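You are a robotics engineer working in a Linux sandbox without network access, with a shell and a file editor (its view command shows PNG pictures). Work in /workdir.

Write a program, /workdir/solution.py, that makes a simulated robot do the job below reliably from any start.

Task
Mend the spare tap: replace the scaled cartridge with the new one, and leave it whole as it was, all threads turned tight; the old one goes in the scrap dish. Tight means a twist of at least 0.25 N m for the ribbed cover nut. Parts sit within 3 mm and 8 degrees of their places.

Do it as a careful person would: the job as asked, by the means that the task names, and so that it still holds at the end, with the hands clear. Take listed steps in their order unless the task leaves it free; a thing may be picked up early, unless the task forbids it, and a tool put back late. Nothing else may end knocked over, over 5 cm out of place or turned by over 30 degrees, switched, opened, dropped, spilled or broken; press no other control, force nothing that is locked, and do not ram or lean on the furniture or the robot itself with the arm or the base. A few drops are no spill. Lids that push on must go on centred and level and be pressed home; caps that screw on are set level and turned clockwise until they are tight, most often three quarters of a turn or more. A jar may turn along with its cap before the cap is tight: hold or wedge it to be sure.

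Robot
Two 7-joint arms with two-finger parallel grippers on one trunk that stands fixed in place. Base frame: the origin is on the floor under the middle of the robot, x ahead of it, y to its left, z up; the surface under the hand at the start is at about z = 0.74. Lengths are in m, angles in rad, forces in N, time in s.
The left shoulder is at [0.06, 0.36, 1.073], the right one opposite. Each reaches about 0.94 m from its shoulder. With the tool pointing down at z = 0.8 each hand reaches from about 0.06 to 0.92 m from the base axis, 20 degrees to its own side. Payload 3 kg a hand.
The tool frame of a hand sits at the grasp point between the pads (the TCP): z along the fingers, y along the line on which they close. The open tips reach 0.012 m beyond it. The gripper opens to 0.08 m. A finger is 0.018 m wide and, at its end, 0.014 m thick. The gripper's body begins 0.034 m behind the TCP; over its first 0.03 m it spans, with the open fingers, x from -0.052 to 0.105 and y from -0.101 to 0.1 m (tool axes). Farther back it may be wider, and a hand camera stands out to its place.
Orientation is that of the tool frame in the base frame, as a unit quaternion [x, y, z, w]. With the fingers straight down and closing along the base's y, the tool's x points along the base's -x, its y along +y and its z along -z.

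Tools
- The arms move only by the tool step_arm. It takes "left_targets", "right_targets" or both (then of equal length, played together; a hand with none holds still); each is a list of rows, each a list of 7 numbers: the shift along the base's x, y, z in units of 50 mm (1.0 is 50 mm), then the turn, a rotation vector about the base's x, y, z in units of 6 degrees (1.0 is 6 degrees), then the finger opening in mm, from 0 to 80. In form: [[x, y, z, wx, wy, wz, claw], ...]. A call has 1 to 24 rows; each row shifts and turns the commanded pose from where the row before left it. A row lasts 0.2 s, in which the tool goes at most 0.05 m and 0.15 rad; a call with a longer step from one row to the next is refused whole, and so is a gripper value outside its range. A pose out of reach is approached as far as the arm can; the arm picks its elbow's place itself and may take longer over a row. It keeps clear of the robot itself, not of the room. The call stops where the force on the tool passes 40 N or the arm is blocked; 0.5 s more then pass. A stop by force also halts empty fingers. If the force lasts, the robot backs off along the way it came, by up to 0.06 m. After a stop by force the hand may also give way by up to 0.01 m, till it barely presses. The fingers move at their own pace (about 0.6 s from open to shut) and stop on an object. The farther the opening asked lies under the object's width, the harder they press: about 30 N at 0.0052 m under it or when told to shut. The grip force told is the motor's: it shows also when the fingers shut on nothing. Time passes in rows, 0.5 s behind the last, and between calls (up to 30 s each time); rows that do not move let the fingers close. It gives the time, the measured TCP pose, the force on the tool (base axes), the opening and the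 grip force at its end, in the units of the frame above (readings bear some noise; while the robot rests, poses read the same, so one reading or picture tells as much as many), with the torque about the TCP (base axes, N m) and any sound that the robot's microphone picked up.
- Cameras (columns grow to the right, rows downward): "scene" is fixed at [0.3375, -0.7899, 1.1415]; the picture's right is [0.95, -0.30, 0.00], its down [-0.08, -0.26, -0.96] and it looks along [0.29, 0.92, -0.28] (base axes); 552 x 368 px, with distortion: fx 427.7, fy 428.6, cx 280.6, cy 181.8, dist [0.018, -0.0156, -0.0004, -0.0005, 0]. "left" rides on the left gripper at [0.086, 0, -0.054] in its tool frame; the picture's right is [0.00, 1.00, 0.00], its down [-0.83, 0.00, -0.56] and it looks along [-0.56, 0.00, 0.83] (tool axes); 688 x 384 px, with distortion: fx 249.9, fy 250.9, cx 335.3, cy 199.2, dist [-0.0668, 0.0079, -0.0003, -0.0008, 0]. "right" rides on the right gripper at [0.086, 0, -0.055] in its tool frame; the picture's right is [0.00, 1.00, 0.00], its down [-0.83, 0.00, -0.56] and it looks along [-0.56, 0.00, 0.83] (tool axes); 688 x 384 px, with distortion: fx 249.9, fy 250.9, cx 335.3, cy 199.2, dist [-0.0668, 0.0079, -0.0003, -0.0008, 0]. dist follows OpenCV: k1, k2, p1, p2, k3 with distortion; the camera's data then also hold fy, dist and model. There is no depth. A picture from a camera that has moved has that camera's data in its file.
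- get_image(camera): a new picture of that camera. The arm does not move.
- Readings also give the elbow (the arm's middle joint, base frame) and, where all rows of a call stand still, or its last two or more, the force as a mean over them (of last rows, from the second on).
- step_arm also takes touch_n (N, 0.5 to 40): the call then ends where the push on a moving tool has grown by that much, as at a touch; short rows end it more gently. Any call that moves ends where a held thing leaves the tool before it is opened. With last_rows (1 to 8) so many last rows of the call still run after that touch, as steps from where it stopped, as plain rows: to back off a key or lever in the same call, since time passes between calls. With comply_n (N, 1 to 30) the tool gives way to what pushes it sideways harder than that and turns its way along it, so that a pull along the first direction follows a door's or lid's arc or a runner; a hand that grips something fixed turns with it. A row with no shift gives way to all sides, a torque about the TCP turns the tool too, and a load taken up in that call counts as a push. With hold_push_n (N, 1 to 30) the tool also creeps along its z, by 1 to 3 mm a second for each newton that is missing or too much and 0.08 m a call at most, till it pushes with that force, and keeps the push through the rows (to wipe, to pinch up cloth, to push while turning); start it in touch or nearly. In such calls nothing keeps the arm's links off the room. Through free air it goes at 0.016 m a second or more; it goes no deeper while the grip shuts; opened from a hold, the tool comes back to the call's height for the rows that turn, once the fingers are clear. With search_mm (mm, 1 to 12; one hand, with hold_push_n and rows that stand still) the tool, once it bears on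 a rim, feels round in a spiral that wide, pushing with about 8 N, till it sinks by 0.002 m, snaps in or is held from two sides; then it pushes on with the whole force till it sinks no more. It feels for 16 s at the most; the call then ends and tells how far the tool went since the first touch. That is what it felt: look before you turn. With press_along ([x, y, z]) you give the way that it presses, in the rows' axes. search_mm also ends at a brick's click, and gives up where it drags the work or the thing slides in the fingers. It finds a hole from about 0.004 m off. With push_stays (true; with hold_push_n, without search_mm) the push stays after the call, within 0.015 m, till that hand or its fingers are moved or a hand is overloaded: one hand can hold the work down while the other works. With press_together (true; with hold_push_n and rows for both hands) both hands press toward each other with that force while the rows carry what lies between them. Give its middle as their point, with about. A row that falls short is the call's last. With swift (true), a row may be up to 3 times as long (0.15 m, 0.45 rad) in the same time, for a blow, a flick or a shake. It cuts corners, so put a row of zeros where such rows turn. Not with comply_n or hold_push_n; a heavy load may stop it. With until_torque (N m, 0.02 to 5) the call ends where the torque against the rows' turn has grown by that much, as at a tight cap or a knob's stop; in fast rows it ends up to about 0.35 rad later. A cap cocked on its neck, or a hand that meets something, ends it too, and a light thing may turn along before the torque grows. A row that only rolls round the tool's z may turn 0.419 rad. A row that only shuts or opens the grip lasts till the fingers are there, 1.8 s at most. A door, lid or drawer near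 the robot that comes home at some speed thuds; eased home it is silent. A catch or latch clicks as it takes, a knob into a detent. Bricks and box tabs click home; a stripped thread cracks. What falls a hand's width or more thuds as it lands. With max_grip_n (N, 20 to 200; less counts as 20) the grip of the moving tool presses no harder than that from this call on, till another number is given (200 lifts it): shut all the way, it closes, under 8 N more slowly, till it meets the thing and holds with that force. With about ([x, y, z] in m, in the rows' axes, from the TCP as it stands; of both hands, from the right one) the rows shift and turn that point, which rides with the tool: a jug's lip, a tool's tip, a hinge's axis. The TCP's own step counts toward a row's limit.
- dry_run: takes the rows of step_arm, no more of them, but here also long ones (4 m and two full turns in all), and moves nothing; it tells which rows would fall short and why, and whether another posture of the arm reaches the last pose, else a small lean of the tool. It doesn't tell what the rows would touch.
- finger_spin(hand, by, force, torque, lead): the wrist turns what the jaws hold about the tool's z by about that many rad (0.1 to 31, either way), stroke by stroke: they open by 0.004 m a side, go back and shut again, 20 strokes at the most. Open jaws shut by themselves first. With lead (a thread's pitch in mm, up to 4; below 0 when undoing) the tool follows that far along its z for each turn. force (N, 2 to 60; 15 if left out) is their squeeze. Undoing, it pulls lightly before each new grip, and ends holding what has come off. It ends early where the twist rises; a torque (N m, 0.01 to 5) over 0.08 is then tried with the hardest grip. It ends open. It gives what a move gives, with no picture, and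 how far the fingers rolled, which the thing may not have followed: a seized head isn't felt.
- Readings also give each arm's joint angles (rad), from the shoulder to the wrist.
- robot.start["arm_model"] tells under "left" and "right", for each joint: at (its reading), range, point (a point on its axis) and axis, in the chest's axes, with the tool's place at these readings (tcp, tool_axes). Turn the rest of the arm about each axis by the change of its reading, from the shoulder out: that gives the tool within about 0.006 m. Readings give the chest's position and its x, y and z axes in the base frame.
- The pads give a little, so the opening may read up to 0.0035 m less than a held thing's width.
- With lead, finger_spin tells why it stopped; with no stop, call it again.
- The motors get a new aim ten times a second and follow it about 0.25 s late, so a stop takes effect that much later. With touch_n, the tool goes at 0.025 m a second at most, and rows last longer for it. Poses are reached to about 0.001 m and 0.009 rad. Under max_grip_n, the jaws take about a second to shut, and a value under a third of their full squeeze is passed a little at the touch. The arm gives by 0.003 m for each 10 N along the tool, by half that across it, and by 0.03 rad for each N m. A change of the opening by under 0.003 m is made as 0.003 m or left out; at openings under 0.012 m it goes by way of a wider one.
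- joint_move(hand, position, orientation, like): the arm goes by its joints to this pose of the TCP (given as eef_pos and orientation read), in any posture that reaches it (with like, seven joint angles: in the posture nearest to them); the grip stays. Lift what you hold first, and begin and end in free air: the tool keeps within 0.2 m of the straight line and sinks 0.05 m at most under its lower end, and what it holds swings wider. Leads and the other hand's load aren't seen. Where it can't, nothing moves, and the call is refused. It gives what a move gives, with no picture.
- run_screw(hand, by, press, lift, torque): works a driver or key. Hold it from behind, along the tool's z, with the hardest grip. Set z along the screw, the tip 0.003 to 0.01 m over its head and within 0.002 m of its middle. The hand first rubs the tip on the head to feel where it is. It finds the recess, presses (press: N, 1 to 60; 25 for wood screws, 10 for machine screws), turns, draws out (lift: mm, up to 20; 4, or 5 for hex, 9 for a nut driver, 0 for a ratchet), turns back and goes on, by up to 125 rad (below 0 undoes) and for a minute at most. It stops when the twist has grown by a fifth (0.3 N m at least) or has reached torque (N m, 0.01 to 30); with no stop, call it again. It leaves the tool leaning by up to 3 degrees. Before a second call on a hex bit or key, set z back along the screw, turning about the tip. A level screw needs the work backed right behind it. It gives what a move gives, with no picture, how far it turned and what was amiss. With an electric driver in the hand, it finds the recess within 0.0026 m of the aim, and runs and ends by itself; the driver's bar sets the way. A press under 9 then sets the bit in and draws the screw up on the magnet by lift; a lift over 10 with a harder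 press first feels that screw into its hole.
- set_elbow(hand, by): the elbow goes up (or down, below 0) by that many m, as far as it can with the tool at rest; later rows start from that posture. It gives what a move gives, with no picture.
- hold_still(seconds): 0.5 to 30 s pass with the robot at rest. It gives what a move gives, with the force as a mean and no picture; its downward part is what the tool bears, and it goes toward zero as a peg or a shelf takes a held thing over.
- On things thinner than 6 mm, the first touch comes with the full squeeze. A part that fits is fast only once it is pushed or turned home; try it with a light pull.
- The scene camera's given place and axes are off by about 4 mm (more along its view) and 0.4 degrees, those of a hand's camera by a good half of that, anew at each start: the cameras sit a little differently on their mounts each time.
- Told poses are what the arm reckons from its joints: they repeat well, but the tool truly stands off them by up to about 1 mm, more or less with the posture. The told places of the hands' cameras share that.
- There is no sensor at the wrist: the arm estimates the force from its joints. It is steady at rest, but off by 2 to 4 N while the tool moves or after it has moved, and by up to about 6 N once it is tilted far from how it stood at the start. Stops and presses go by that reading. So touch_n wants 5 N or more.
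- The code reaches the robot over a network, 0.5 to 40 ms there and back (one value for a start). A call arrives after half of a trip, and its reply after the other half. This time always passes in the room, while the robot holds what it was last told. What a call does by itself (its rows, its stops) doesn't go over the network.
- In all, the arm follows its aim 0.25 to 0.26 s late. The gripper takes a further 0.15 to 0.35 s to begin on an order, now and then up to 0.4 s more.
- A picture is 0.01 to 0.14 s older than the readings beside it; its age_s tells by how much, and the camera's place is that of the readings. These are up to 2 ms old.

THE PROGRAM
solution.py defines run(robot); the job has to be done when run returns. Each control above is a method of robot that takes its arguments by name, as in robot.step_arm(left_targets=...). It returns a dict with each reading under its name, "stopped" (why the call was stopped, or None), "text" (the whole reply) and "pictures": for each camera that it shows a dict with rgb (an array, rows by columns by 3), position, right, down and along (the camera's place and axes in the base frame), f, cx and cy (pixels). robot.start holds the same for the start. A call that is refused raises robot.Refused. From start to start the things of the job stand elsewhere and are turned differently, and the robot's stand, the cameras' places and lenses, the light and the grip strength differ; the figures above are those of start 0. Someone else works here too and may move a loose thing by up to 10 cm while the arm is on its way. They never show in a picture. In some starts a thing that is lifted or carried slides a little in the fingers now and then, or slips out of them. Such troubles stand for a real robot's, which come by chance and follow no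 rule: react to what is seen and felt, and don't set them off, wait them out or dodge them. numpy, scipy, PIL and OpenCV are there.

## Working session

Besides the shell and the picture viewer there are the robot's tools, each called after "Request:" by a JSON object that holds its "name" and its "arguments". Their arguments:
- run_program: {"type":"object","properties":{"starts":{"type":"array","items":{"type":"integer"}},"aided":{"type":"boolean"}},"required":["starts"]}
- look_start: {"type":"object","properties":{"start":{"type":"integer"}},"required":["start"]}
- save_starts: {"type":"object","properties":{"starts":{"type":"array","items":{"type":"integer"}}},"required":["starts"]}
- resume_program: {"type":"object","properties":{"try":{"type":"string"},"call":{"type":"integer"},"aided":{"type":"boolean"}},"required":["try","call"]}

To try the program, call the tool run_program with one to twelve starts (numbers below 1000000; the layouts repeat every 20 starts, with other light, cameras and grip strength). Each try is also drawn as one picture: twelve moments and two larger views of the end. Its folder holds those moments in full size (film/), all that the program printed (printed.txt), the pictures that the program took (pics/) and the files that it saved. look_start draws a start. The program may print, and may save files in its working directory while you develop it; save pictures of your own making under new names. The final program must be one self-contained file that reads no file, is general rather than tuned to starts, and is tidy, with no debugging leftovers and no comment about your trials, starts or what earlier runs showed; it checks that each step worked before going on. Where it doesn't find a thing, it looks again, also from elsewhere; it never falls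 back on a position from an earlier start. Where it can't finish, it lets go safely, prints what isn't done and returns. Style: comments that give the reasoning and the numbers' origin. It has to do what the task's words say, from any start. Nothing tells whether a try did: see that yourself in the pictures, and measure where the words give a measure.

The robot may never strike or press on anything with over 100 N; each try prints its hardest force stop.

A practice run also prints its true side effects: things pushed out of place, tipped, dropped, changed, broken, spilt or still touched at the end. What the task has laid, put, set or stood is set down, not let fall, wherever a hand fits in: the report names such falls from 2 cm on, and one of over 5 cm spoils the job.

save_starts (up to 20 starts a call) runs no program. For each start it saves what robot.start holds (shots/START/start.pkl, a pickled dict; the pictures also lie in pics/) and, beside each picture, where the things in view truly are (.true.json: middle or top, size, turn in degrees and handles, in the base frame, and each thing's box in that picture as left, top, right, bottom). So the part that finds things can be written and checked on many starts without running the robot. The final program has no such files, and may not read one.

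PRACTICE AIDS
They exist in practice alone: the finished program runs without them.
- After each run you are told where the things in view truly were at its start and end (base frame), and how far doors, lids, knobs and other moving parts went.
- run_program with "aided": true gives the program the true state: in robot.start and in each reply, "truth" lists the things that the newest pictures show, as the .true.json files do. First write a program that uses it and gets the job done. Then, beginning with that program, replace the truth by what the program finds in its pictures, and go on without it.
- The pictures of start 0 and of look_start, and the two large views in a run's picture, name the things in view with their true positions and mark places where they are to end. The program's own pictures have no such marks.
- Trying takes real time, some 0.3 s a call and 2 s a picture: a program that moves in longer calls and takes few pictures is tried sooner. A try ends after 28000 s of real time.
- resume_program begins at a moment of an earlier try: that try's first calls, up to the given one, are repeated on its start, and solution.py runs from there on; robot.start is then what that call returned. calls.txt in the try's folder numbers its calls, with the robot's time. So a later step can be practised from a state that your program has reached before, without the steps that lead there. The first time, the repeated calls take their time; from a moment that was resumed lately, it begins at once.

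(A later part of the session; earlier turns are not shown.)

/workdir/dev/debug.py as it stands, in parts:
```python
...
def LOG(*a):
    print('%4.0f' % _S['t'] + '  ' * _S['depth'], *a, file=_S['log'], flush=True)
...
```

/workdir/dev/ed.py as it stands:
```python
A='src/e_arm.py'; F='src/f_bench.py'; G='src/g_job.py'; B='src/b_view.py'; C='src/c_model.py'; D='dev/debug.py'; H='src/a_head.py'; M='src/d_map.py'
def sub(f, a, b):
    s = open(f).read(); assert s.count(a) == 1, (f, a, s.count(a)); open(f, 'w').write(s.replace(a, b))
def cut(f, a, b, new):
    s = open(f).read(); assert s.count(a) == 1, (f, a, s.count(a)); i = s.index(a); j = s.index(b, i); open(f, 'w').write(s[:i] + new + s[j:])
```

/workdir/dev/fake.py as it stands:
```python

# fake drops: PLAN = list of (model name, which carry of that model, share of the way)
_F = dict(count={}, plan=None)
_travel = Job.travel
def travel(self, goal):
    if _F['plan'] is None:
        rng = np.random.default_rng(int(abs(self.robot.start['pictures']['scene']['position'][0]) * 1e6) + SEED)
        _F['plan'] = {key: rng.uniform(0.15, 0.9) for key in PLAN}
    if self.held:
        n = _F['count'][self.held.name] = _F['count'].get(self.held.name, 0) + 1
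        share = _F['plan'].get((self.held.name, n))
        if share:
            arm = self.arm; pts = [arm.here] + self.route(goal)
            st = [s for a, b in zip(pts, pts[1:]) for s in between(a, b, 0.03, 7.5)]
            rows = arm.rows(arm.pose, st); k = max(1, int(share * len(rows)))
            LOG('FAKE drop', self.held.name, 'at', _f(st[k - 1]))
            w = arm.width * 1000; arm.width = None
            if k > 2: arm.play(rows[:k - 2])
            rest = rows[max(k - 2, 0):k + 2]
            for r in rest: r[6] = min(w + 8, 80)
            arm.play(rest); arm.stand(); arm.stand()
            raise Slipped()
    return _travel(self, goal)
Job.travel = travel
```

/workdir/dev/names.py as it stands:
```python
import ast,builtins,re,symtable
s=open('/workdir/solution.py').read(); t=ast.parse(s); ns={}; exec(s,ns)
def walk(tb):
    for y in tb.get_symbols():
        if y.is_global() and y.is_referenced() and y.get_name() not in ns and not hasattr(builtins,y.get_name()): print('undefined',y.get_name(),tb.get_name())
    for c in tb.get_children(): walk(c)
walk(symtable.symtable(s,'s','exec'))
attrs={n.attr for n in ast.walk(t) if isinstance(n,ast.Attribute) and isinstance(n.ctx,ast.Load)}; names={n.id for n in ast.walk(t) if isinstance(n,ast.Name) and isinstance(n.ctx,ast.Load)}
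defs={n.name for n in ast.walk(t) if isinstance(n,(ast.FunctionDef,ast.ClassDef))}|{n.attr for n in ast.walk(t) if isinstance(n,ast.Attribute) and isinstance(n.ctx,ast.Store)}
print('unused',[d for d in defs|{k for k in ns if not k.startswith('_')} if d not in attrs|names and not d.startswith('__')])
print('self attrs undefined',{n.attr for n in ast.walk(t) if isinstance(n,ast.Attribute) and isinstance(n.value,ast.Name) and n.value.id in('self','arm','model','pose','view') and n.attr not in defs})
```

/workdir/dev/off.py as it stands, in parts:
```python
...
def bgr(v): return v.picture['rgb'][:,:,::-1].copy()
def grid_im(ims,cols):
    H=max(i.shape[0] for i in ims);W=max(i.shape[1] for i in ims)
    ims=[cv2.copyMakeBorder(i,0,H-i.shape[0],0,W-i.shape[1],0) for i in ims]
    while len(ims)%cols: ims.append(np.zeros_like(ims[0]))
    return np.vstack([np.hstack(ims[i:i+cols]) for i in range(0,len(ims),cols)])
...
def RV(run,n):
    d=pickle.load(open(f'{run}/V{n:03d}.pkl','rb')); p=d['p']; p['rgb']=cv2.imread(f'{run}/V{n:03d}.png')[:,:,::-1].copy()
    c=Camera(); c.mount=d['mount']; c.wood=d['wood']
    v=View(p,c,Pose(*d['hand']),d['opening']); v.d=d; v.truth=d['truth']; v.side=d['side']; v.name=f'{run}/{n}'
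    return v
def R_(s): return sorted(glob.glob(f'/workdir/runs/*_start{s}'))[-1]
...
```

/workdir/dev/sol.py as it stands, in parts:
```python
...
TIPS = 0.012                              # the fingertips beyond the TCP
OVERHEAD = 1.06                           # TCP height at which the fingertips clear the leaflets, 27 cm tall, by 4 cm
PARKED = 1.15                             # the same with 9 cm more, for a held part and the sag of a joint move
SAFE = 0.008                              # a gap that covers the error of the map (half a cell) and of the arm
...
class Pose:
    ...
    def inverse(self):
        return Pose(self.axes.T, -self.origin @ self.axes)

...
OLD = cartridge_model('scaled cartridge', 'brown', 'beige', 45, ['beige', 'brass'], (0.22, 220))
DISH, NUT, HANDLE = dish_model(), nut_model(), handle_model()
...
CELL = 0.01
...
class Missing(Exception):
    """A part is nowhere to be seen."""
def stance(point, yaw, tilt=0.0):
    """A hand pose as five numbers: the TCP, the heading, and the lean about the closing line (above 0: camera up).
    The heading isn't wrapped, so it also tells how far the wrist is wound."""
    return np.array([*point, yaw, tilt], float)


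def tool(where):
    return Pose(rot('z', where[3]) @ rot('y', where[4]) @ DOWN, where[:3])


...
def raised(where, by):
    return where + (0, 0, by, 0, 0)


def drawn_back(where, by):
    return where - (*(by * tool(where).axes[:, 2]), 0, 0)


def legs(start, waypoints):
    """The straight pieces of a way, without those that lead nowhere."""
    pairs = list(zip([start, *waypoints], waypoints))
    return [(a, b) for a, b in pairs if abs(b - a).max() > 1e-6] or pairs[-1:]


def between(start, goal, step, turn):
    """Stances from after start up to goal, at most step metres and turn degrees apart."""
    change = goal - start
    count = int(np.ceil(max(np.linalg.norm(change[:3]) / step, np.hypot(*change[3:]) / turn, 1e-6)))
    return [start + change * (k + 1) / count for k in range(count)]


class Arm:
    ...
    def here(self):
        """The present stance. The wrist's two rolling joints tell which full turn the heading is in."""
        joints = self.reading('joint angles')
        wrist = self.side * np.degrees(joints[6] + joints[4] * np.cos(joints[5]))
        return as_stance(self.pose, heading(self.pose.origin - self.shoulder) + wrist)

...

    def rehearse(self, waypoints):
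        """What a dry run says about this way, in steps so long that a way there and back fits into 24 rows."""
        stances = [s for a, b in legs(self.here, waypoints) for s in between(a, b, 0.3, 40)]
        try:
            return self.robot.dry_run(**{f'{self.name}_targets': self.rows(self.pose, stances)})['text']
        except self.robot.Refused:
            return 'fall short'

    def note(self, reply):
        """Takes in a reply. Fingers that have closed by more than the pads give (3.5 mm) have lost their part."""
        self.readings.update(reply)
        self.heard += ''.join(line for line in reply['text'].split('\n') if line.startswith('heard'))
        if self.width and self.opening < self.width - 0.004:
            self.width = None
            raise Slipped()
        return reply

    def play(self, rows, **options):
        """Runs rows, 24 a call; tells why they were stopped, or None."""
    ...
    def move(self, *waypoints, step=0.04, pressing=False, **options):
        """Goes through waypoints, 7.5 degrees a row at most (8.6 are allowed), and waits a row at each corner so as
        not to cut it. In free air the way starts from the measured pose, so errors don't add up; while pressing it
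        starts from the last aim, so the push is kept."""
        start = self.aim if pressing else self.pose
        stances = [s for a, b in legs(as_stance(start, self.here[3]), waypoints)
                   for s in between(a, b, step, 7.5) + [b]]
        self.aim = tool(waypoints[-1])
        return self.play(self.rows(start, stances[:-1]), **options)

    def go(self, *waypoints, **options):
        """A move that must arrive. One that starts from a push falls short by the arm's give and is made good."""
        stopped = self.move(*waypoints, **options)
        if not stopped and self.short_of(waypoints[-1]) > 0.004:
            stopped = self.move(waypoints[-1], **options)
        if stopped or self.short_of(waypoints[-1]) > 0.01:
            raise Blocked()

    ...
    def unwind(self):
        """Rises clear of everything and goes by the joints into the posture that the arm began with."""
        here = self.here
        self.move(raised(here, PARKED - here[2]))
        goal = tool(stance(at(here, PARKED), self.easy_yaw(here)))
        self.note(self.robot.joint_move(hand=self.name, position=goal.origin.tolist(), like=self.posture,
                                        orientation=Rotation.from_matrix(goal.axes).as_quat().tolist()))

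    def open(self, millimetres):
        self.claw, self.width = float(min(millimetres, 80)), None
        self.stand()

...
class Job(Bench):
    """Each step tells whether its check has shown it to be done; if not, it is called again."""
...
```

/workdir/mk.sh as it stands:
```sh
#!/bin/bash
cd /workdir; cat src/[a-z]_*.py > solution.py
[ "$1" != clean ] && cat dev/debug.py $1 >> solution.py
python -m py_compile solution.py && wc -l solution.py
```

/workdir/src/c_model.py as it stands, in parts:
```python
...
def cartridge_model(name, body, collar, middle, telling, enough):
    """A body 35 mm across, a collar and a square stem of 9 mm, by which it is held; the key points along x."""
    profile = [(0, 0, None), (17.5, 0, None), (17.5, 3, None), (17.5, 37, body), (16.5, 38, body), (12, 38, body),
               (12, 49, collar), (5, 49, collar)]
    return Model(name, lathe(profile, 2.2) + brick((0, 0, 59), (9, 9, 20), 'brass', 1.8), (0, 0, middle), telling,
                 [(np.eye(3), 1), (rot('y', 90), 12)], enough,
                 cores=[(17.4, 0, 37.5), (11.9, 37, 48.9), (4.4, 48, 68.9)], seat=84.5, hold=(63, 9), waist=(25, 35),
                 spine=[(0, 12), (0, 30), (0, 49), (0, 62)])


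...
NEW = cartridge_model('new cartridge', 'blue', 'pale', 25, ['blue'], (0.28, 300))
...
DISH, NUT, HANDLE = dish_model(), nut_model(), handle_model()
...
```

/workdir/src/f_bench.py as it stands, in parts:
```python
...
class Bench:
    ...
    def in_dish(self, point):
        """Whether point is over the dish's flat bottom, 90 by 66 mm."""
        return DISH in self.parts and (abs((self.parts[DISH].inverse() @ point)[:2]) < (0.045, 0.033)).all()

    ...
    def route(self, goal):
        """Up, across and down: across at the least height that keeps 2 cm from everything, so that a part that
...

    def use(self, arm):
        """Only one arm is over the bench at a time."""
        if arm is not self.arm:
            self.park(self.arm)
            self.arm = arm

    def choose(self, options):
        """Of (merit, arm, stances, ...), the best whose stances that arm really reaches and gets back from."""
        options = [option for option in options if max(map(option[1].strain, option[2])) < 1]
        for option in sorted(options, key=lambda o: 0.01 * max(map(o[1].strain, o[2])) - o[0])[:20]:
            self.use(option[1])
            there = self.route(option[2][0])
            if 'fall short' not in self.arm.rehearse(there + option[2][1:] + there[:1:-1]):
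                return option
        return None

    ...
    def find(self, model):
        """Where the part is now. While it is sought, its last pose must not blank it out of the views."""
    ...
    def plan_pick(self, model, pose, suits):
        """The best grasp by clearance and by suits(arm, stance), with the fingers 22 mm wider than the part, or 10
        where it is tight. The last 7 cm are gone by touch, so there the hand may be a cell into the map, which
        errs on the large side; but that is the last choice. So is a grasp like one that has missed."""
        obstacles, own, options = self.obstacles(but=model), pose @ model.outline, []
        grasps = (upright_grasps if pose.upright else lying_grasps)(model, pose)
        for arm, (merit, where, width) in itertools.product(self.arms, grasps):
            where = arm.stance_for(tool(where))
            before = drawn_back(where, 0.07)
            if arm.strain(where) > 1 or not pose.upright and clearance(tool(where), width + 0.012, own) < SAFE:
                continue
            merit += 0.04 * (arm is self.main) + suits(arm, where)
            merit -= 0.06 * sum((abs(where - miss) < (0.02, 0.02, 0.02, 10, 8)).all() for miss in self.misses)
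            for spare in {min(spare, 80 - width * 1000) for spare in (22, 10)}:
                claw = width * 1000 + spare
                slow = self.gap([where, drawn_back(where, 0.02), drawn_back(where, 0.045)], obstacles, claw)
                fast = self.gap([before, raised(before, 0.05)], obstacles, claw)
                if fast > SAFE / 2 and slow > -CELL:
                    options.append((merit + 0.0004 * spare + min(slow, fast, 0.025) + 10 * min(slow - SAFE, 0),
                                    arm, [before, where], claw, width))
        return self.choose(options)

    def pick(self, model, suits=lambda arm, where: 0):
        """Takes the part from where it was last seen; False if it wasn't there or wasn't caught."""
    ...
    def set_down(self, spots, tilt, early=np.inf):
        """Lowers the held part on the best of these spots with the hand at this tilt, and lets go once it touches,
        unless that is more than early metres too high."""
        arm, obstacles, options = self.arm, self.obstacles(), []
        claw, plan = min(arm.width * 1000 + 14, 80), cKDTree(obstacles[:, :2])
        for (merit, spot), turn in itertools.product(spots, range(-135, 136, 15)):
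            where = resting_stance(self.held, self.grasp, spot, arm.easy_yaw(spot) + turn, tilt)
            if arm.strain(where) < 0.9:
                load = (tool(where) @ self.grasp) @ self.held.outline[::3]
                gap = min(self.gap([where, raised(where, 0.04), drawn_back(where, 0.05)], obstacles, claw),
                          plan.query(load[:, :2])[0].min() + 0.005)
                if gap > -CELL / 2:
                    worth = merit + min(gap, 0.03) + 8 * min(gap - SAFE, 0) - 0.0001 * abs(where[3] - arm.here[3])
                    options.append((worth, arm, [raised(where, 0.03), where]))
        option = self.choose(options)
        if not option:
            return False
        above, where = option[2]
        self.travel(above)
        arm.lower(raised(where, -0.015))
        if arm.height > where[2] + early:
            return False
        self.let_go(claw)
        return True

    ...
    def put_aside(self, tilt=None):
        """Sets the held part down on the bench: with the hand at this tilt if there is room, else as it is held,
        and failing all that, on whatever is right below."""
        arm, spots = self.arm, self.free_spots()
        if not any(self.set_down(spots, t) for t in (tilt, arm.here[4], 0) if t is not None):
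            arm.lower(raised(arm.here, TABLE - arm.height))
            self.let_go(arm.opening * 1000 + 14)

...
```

```bash
cd /workdir && dev/L 102 400 450 170 | grep -v candid | head -16; echo; dev/L 107 376 440 170 | grep -v -E 'candid|inspect' | head -20; python3 - <<'E'
exec(open('dev/off.py').read())
r=R_(102)
import glob
ims=[bgr(RV(r,n)) for n in (33,34,35,36)]
cv2.imwrite('v/a.png',cv2.resize(grid_im(ims,2),None,fx=.8,fy=.8))
E
```

```text
 400 grip(0.035) -> True @[ 353.5 -62.7 764.9 -247.6 35. ] F[1.5, -0.2, 2.4] T-0.08 op37.1 g27.9
 401 set_down([[-0.007379,[356. -33.6 744. ]],[-0.0066,[366.3 -29.9 744. ]],..], 35.03, 0.008)
 411 lower([ 380.1 -51.8 749.9 -172.6 35. ]) -> True @[ 380. -52.7 776.9 -173. 35.3] F[0.9, -1.2, 4.1] T0.08 op37.1 g28.4
 411 -> False 
 411 -> False 
 414 set_down([[0.05611,[560. -50. 740.]],[0.05162,[590. 70. 740.]],..], 34.98)
 428 lower([ 398.8 342.5 745.9 -123.4 35. ]) -> True @[ 398.4 342.8 761.9 -123.7 35.1] F[0.6, 1.2, 2.8] T0.1 op37.1 g27.6
 430 scrap_old()
 430 inspect(scrap dish, [373.7 -50.7 751. ])
 437 -> P([380.6 -35.3 740. ] y-172.3 l0.0 ag1.00 ex8400 []) T[0.38, -0.034, 0.766] y8.0 t18 z[0.74, 0.792] @V36
 437 inspect(scaled cartridge, [388.5 328.1 758.5])
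 442 -> P([413.5 367.6 757.5] y-123.7 l90.0 ag0.58 ex629 []) T[0.396, 0.338, 0.758] y146.0 t90 z[0.737, 0.779] @V38

 376 scrap_old()
 381 -> P([ 415.7 -270.7 740. ] y-117.1 l0.0 ag0.97 ex8036 []) T[0.417, -0.269, 0.751] y-117.0 t0 z[0.74, 0.762] @V31
 388 -> P([ 607.1 -284.9 757.5] y128.5 l90.0 ag0.50 ex680 []) T[0.586, -0.256, 0.756] y-140.0 t90 z[0.73, 0.782] @V33
 403 lower([ 591.5 -265.4 761.5 128.5 0. ], 8) -> False @[ 592.1 -264.1 761.6 128.3 0. ] F[0.3, 0.2, 1.7] T0.03 op57.5 g0.1
 406 grip(0.035) -> True @[ 591.3 -265.5 761.8 128.7 0. ] F[-1.6, 0.9, 0.2] T-0.09 op33.7 g30.2
 407 set_down([[-0.007379,[ 416. -246.1 744. ]],[-0.0066,[ 425.8 -251.2 744. ]],..], 0.04949, 0.008)
 416 lower([ 405.7 -294.7 750.8 56.4 0. ]) -> True @[ 406. -295.2 765.7 56.1 -0.1] F[-2.1, -0.7, 2.5] T-0.02 op33.7 g30.4
 418 -> False 
 418 scrap_old()
 424 -> P([ 416.9 -271.2 740. ] y-117.0 l0.0 ag0.52 ex4300 []) T[0.418, -0.271, 0.751] y-117.0 t0 z[0.74, 0.762] @V36
 429 -> P([ 392.2 -317. 761.5] y55.5 l90.0 ag0.22 ex519 []) T[0.412, -0.286, 0.76] y146.0 t90 z[0.734, 0.786] @V38
 429 seat_new()
 437 -> P([381.6 77.3 740. ] y159.0 l0.0 ag0.67 ex845 []) T[0.381, 0.079, 0.774] y-109.0 t0 z[0.74, 0.809] @V40
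```

View /workdir/v/a.png

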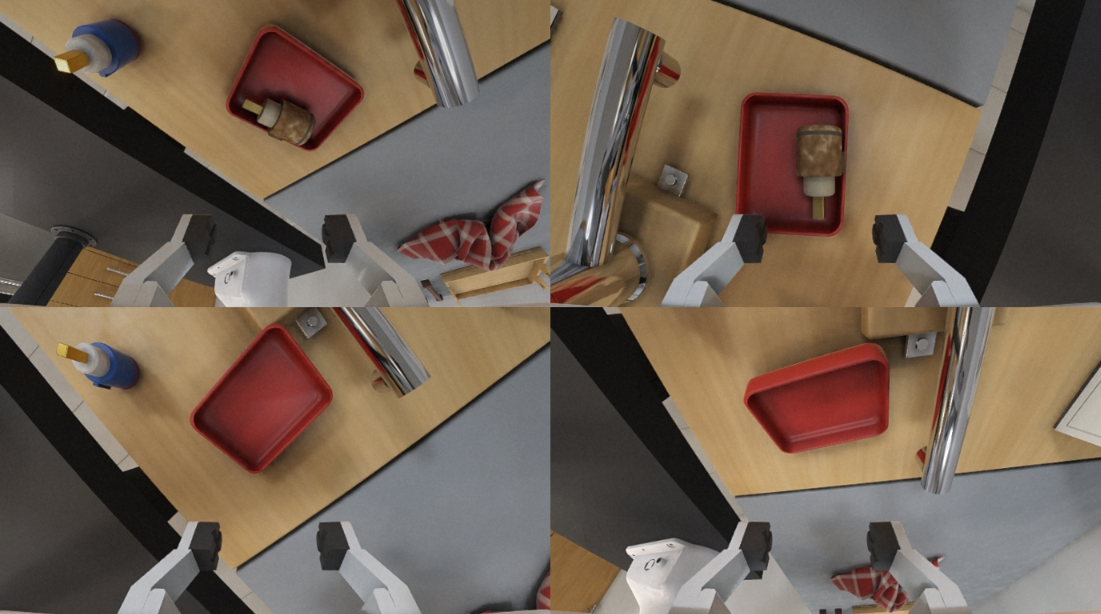

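```bash
cd /workdir && dev/K 103 476 1000 70 | cut -c1-4200
```

```text
476 FAKE drop cover nut at [471 -53 945 164 -0 ] | 484 !! screw_nut_on Slipped() | 498 low [468 -75 870 0 0] F z869 | 499 feel(cover nut) -> -0.0088  | 526 survey(0) | 592 =[599 180 769] y180 l180 ag0.79 ex1399 T[598 181 754] y42.0 t180 z[740 769] @V56 | 592 screw_nut_on() | 611 =[599 180 769] y180 l180 ag0.80 ex1426 T[598 181 754] y42.0 t180 z[740 769] @V58 | 611 turn_over(cover nut) | 611 FAKE pinch cover nut lean 180 [5] 5 | 611 plan [-0,right,..]  | 636 low [598 180 772 180 0] T z795 | 637 screw_nut_on() | 646 =[599 181 769] y180 l180 ag0.82 ex1438 T[598 181 754] y42.0 t180 z[740 769] @V61 | 646 turn_over(cover nut) | 646 plan [-0,right,..]  | 674 low [598 180 759 180 10] T z787 | 676 screw_nut_on() | 684 =[599 181 769] y180 l180 ag0.82 ex1452 T[598 181 754] y42.0 t180 z[740 769] @V64 | 684 turn_over(cover nut) | 707 plan [-0,left,..]  | 719 low [599 180 760 -180 0] T z798 | 721 screw_nut_on() | 743 =[599 181 769] y180 l180 ag0.80 ex1416 T[598 181 754] y42.0 t180 z[740 769] @V67 | 743 turn_over(cover nut) | 764 plan [-0,left,..]  | 777 low [598 180 760 -60 -5] F z760 | 782 grip T op51.6 | 783 set_down tilt..] | 795 low [418 97 754 -125 60] T z769 | 798 screw_nut_on() | 814 =[433 116 769] y180 l180 ag0.79 ex1305 T[432 116 754] y-24.0 t180 z[740 769] @V70 | 814 turn_over(cover nut) | 814 plan [0,right,..]  | 834 low [432 115 759 60 -25] F z760 | 839 grip T op51.4 | 840 set_down tilt..] | 850 low [367 73 753 129 57] T z767 | 852 screw_nut_on() | 858 =[365 90 766] y-45 l90 ag0.39 ex969 T[372 78 765] y45.0 t90 z[732 799] @V73 | 858 turn_over(cover nut) | 858 plan [0,right,..]  | 877 low [375 79 769 135 -20] F z770 | 882 grip T op50.5 | 883 set_down tilt..] | 891 low [368 71 747 144 51] T z765 | 894 screw_nut_on()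 | 900 =[379 64 740] y0 l0 ag0.81 ex1512 T[377 64 754] y31.0 t0 z[740 769] @V76 | 900 plan [0,right,..]  | 922 low [378 64 765 90 0] F z766 | 926 grip T op51.2 | 940 low [468 -75 856 179 0] T z868 | 954 low [468 -75 870 0 0] T z884 | 955 feel(cover nut) -> 0.0066  | 966 low [468 -75 867 179 0] F z867 | 968 grip T op51.2 | 986 grip T op51.2
```

```bash
cd /workdir && cat > /tmp/e.py <<'E'
exec(open('dev/ed.py').read())
sub(A, """        self.aim = tool(waypoints[-1])
        return self.play(self.rows(start, stances[:-1]), **options)
""", """        self.aim = tool(waypoints[-1])
        first, *rest = self.rows(start, stances[:-1])
        # A hand that has fallen short may be rolled out of every stance; the first row is split to make that good.
        count = int(np.linalg.norm(first[3:6]) * 6 / 8.5) + 1
        return self.play([[x / count for x in first[:6]] + [self.claw]] * count + rest, **options)
""")
cut(A, "    def rehearse(", "    def note(", '''    def manages(self, waypoints):
        """Whether a dry run gets through this way, in steps so long that a way there and back fits into 24 rows."""
        rows = self.rows(self.pose, [s for a, b in legs(self.here, waypoints) for s in between(a, b, 0.3, 40)])
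        try:
            return 'fall short' not in self.robot.dry_run(**{f'{self.name}_targets': rows})['text']
        except self.robot.Refused:
            return False

''')
sub(A, """    def open(self, millimetres):""", '''    def follow(self, way, step):
        """Goes the way that this function plans from the present stance, unwinding first if the joints call for it."""
        if not self.manages(way()):
            self.unwind()
        self.go(*way(), step=step)

    def open(self, millimetres):''')
cut(F, "    def travel(", "    def use(", '''    def travel(self, goal):
        """Goes there by the route, at two thirds of the speed while carrying."""
        self.arm.follow(lambda: self.route(goal), 0.03 if self.held else 0.045)

    @staticmethod
    def park(arm):
        """Up and out to the arm's own side, where the other one never comes."""
        aside = stance((0.35, 0.50 * arm.side, PARKED), 0)
        arm.follow(lambda: [raised(arm.here, max(OVERHEAD - arm.height, 0)), aside], 0.045)

''')
sub(F, "            if 'fall short' not in self.arm.rehearse(there + option[2][1:] + there[:1:-1]):", "            if self.arm.manages(there + option[2][1:] + there[:1:-1]):")
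sub(F, "[raised(where, 0.03), where]))", "[raised(where, 0.03), where, drawn_back(where, 0.06)]))")
sub(F, "        above, where = option[2]\n", "        above, where, _ = option[2]\n")
sub(F, """        errs on the large side; but that is the last choice. So is a grasp like one that has missed.\"\"\"
        obstacles, own, options = self.obstacles(but=model), pose @ model.outline, []
""", """        errs on the large side; but that is the last choice. So is a grasp like one that has missed. No wall of the
        dish may come between the fingers, or it would be carried off too.\"\"\"
        obstacles, own, options = self.obstacles(but=model), pose @ model.outline, []
        walls = self.parts[DISH] @ DISH.outline
""")
sub(F, """                if fast > SAFE / 2 and slow > -CELL:
""", """                caught = (abs(tool(where).inverse() @ walls) < (0.012, claw / 2000 + 0.003, TIPS + 0.003)).all(1).any()
                if fast > SAFE / 2 and slow > -CELL and not caught:
""")
E
python3 /tmp/e.py
cat > dev/q.py <<'E'

_so = Job.scrap_old
def scrap_old(self):
    if self.scrapped:
        raise Missing('END OF TEST')
    dish, pose = self.find(DISH), self.find(OLD)
    if self.in_dish(pose @ (0, 0, OLD.waist[0])):
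        if self.pick(OLD):
            if self.tap.origin[0] > 0.5:
                LOG('FAKE variant aside'); self.put_aside(); return False
            LOG('FAKE variant lift'); self.arm.go(raised(self.arm.here, 0.07), step=0.02)
        else: return False
    elif not self.pick(OLD): return False
    spots = [(-0.3 * np.hypot(x, y), dish @ (x, y, 0.004)) for x in (-0.022, 0, 0.022) for y in (-0.011, 0, 0.011)]
    self.scrapped = self.set_down(spots, self.arm.here[4], 0.008)
    return False
Job.scrap_old = scrap_old
E
cat > dev/p.py <<'E'
SEED = 3
PLAN = [('scaled cartridge', 1), ('new cartridge', 1), ('handle', 2), ('cover nut', 2)]
E
./mk.sh "dev/fake.py dev/p.py dev/q.py"; python3 dev/names.py
```

```text
1730 solution.py
unused []
self attrs undefined set()
```

Request:
{"name": "run_program", "arguments": {"starts": [104,110,102,103], "aided": true}}

```text
start 104: the program ran to its end; ended at 365 s after 235 calls; force stops 0; side effects: tap worn was dropped, not set down; picture: runs/041_start104/film.png
truly, at the start (base frame, m): new cartridge middle [0.61, -0.088, 0.774], turned 40.0 degrees; ribbed cover nut middle [0.468, -0.026, 0.852], turned -90.0 degrees; tap handle middle [0.429, -0.026, 0.892], turned -90.0 degrees; scrap dish top [0.339, -0.123, 0.744], turned -102.0 degrees; filter housing middle [0.503, 0.269, 0.8], turned 90.0 degrees; filter housing middle [0.573, 0.359, 0.8], turned 90.0 degrees; filter housing middle [0.453, 0.359, 0.8], turned 90.0 degrees; swan-neck spout middle [0.3, 0.336, 0.833], turned -90.0 degrees; inlet elbow middle [0.336, 0.386, 0.769], turned -90.0 degrees; leaflet middle [0.785, -0.027, 0.873], turned -87.0 degrees
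truly, at the end (base frame, m): new cartridge middle [0.61, -0.088, 0.774], turned 40.0 degrees; ribbed cover nut middle [0.58, 0.121, 0.754], turned -106.0 degrees; tap handle middle [0.39, 0.127, 0.763], turned -79.0 degrees; scaled cartridge middle [0.338, -0.124, 0.778], turned -48.0 degrees; scrap dish top [0.339, -0.123, 0.744], turned -102.0 degrees; swan-neck spout middle [0.3, 0.336, 0.833], turned -90.0 degrees; filter housing middle [0.453, 0.359, 0.8], turned 90.0 degrees; vent stopper middle [0.328, 0.434, 0.764], turned -90.0 degrees; inlet elbow middle [0.336, 0.386, 0.769], turned -90.0 degrees; flow knob middle [0.328, 0.529, 0.75], turned 90.0 degrees; fitting stand middle [0.328, 0.384, 0.752], turned -90.0 degrees; red tea towel middle [0.478, -0.614, 0.763], its own corners [[0.444, -0.53, 0.741], [0.385, -0.619, 0.742], [0.445, -0.735, 0.754], [0.613, -0.534, 0.741]], 19% lying open; sealing ring middle [0.328, 0.666, 0.758], turned 90.0 degrees; filter housing middle [0.573, 0.359, 0.8], turned 90.0 degrees; filter housing middle [0.503, 0.269, 0.8], turned 90.0 degrees
The END OF TEST is nowhere to be seen.
Not done: put the scaled cartridge in the dish; seat the new cartridge; screw the cover nut tight; press the handle on; see that no fall has upset the dish.

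start 110: the program ran to its end; ended at 396 s after 264 calls; force stops 0; side effects: tap worn was dropped, not set down; picture: runs/041_start110/film.png
truly, at the start (base frame, m): new cartridge middle [0.381, 0.062, 0.774], turned -88.0 degrees; ribbed cover nut middle [0.518, 0.024, 0.852], turned -90.0 degrees; tap handle middle [0.479, 0.024, 0.892], turned -90.0 degrees; scrap dish top [0.467, -0.12, 0.744], turned 73.0 degrees; filter housing middle [0.553, 0.319, 0.8], turned 90.0 degrees; leaflet middle [0.723, 0.042, 0.873], turned -89.0 degrees; filter housing middle [0.623, 0.409, 0.8], turned 90.0 degrees; filter housing middle [0.503, 0.409, 0.8], turned 90.0 degrees
truly, at the end (base frame, m): new cartridge middle [0.381, 0.062, 0.774], turned -88.0 degrees; ribbed cover nut middle [0.361, -0.05, 0.754], turned -19.0 degrees; tap handle middle [0.452, 0.193, 0.763], turned -95.0 degrees; scaled cartridge middle [0.463, -0.119, 0.778], turned -165.0 degrees; scrap dish top [0.467, -0.12, 0.744], turned 73.0 degrees; swan-neck spout middle [0.35, 0.386, 0.833], turned -90.0 degrees; inlet elbow middle [0.386, 0.436, 0.769], turned -90.0 degrees; vent stopper middle [0.378, 0.484, 0.764], turned -90.0 degrees; filter housing middle [0.503, 0.409, 0.8], turned 90.0 degrees; fitting stand middle [0.378, 0.434, 0.752], turned -90.0 degrees; red tea towel middle [0.528, -0.564, 0.763], its own corners [[0.494, -0.48, 0.741], [0.435, -0.569, 0.742], [0.495, -0.685, 0.754], [0.663, -0.484, 0.741]], 19% lying open; filter housing middle [0.553, 0.319, 0.8], turned 90.0 degrees; filter housing middle [0.623, 0.409, 0.8], turned 90.0 degrees; sealing ring middle [0.378, 0.716, 0.758], turned 90.0 degrees
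The END OF TEST is nowhere to be seen.
Not done: put the scaled cartridge in the dish; seat the new cartridge; screw the cover nut tight; press the handle on; see that no fall has upset the dish.

start 102: the program ran to its end; ended at 380 s after 251 calls; force stops 0; side effects: tap worn was dropped, not set down; picture: runs/041_start102/film.png
truly, at the start (base frame, m): new cartridge middle [0.286, 0.085, 0.774], turned -57.0 degrees; ribbed cover nut middle [0.468, 0.074, 0.852], turned -90.0 degrees; tap handle middle [0.429, 0.074, 0.892], turned -90.0 degrees; scrap dish top [0.374, -0.054, 0.744], turned 109.0 degrees; filter housing middle [0.503, 0.369, 0.8], turned 90.0 degrees; filter housing middle [0.453, 0.459, 0.8], turned 90.0 degrees; filter housing middle [0.573, 0.459, 0.8], turned 90.0 degrees; swan-neck spout middle [0.3, 0.436, 0.833], turned -90.0 degrees; inlet elbow middle [0.336, 0.486, 0.769], turned -90.0 degrees; fitting stand middle [0.328, 0.484, 0.752], turned -90.0 degrees; leaflet middle [0.751, 0.104, 0.873], turned -92.0 degrees; scrap dish middle [0.374, -0.054, 0.751], turned -71.0 degrees
truly, at the end (base frame, m): new cartridge middle [0.286, 0.085, 0.774], turned -57.0 degrees; ribbed cover nut middle [0.57, 0.219, 0.754], turned -138.0 degrees; tap handle middle [0.37, 0.215, 0.763], turned -85.0 degrees; scaled cartridge middle [0.374, -0.052, 0.778], turned -134.0 degrees; scrap dish top [0.374, -0.054, 0.744], turned 109.0 degrees; swan-neck spout middle [0.3, 0.436, 0.833], turned -90.0 degrees; filter housing middle [0.503, 0.369, 0.8], turned 90.0 degrees; red tea towel middle [0.478, -0.514, 0.763], its own corners [[0.444, -0.43, 0.741], [0.386, -0.519, 0.742], [0.445, -0.635, 0.754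], [0.613, -0.434, 0.741]], 19% lying open; filter housing middle [0.573, 0.459, 0.8], turned 90.0 degrees
The END OF TEST is nowhere to be seen.
Not done: put the scaled cartridge in the dish; seat the new cartridge; screw the cover nut tight; press the handle on; see that no fall has upset the dish.

start 103: the program ran to its end; ended at 376 s after 251 calls; force stops 0; side effects: tap worn was dropped, not set down; picture: runs/041_start103/film.png
truly, at the start (base frame, m): new cartridge middle [0.383, 0.121, 0.774], turned 32.0 degrees; ribbed cover nut middle [0.468, -0.076, 0.852], turned -90.0 degrees; tap handle middle [0.429, -0.076, 0.892], turned -90.0 degrees; scrap dish top [0.343, -0.226, 0.744], turned 101.0 degrees; filter housing middle [0.503, 0.219, 0.8], turned 90.0 degrees; filter housing middle [0.573, 0.309, 0.8], turned 90.0 degrees; leaflet middle [0.726, -0.048, 0.873], turned -77.0 degrees; filter housing middle [0.453, 0.309, 0.8], turned 90.0 degrees; swan-neck spout middle [0.3, 0.286, 0.833], turned -90.0 degrees; scrap dish middle [0.343, -0.226, 0.751], turned -79.0 degrees
truly, at the end (base frame, m): new cartridge middle [0.369, 0.128, 0.774], turned 28.0 degrees; ribbed cover nut middle [0.411, 0.107, 0.754], turned -154.0 degrees; tap handle middle [0.32, -0.053, 0.763], turned -85.0 degrees; scaled cartridge middle [0.342, -0.226, 0.778], turned -139.0 degrees; scrap dish top [0.343, -0.226, 0.744], turned 101.0 degrees; swan-neck spout middle [0.3, 0.286, 0.833], turned -90.0 degrees; vent stopper middle [0.328, 0.384, 0.764], turned -90.0 degrees; flow knob middle [0.328, 0.479, 0.75], turned 90.0 degrees; filter housing middle [0.453, 0.309, 0.8], turned 90.0 degrees; inlet elbow middle [0.336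, 0.336, 0.769], turned -90.0 degrees; sealing ring middle [0.328, 0.616, 0.758], turned 90.0 degrees; fitting stand middle [0.328, 0.334, 0.752], turned -90.0 degrees; red tea towel middle [0.478, -0.664, 0.763], its own corners [[0.444, -0.58, 0.741], [0.386, -0.669, 0.742], [0.445, -0.785, 0.754], [0.613, -0.584, 0.741]], 19% lying open; sealing ring middle [0.328, 0.704, 0.758], turned 90.0 degrees; filter housing middle [0.573, 0.309, 0.8], turned 90.0 degrees
The END OF TEST is nowhere to be seen.
Not done: put the scaled cartridge in the dish; seat the new cartridge; screw the cover nut tight; press the handle on; see that no fall has upset the dish.
```

```bash
cd /workdir && for d in runs/0*; do if [ -f $d/log.txt ] && ! grep -q FAKE $d/log.txt && grep -q -E '!! (scrap_old|scrap) Slipped' $d/log.txt; then echo "$d: $(grep -A12 -E '!! scrap_old Slipped' $d/log.txt | grep -E '^ *[0-9]+ +-> P' | head -1 | cut -c1-130) $(tail -1 $d/printed.txt | cut -c1-40)"; fi; done; dev/S 102 104 110 103 | cut -c1-120
```

```text
runs/038_start85:  308  -> P([ 449.1 -180.5  760.5] y138.5 l70.4 ag0.54 ex719 []) T[0.455, -0.213, 0.772] y-133.0 t71 z[0.738, 0.806] @V20 The tap is mended.
runs/038_start91:  335    -> P([518.7  22.4 740. ] y-125.4 l0.0 ag1.00 ex8309 []) T[0.519, 0.021, 0.751] y-125.0 t0 z[0.74, 0.762] @V22 The tap is mended.
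== 102 380s l0.0) Not done: put the scaled cartridge in the dish; seat the new cartridge; screw the cover nut tight; p
 305 FAKE drop scaled cartridge at [ 374.7 -52.4 891.2 -142.6 0.2]
 310 << heard: thud
 312 !! set_down Slipped()
 362 FAKE variant lift
   c 0.3; s 0.6; s -9.0; 
== 104 366s l0.0) Not done: put the scaled cartridge in the dish; seat the new cartridge; screw the cover nut tight; p
 300 FAKE drop scaled cartridge at [ 340. -123.2 918.3 130.2 -0.1]
 304 << heard: thud
 306 !! set_down Slipped()
 351 FAKE variant lift
   c 0.6; s 0.8; s -8.6; 
== 110 396s l0.0) Not done: put the scaled cartridge in the dish; seat the new cartridge; screw the cover nut tight; p
 286 FAKE drop scaled cartridge at [ 466.2 -120.7 944.7 15.5 -0.2]
 291 << heard: thud
 293 !! set_down Slipped()
 337 FAKE variant aside
   c 0.5; s 0.9; s -9.4; 
== 103 376s l0.0) Not done: put the scaled cartridge in the dish; seat the new cartridge; screw the cover nut tight; p
 241 << heard: thud
 241 << stopped stopped in row 12 (right hand): the held thing left the tool [0.4897, 0.1001, 0.9319]
 241 !! set_down Slipped()
 310 FAKE drop scaled cartridge at [ 343.9 -226. 919.3 55.3 -0.2]
 314 << heard: thud
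 316 !! set_down Slipped()
 361 FAKE variant lift
   c 1.2; c -8.8; s 1.3; s -9.0; 
```

```bash
cd /workdir && sed -i 's/spine=\[(0, 12), (0, 30), (0, 49), (0, 62)\]/spine=[(0, 12), (0, 30), (0, 62)]/' src/c_model.py && cat > dev/q.py <<'E'

_lg = lying_grasps; _seen = {}
def lying_grasps(model, pose):
    found = _lg(model, pose); n = _seen[model] = _seen.get(model, 0) + (pose.lean < 135)
    if n == 1 and pose.lean < 135:
        rng = np.random.default_rng(int(pose.origin[0] * 1e6))
        kind = rng.choice({NEW: [1, 1, 7], OLD: [1, 7], NUT: [3], HANDLE: [1, 3]}[model])
        LOG('FAKE pinch', model.name, 'lean %.0f' % pose.lean, sorted({round(f[2] * 100) for f in found}), kind)
        return [f for f in found if f[0] < -0.02 and round(f[2] * 100) == kind]
    return found
E
cat > dev/p.py <<'E'
SEED = 3
PLAN = [('new cartridge', 1), ('handle', 1), ('cover nut', 1)]
E
./mk.sh "dev/fake.py dev/p.py dev/q.py"
```

```text
1723 solution.py
```

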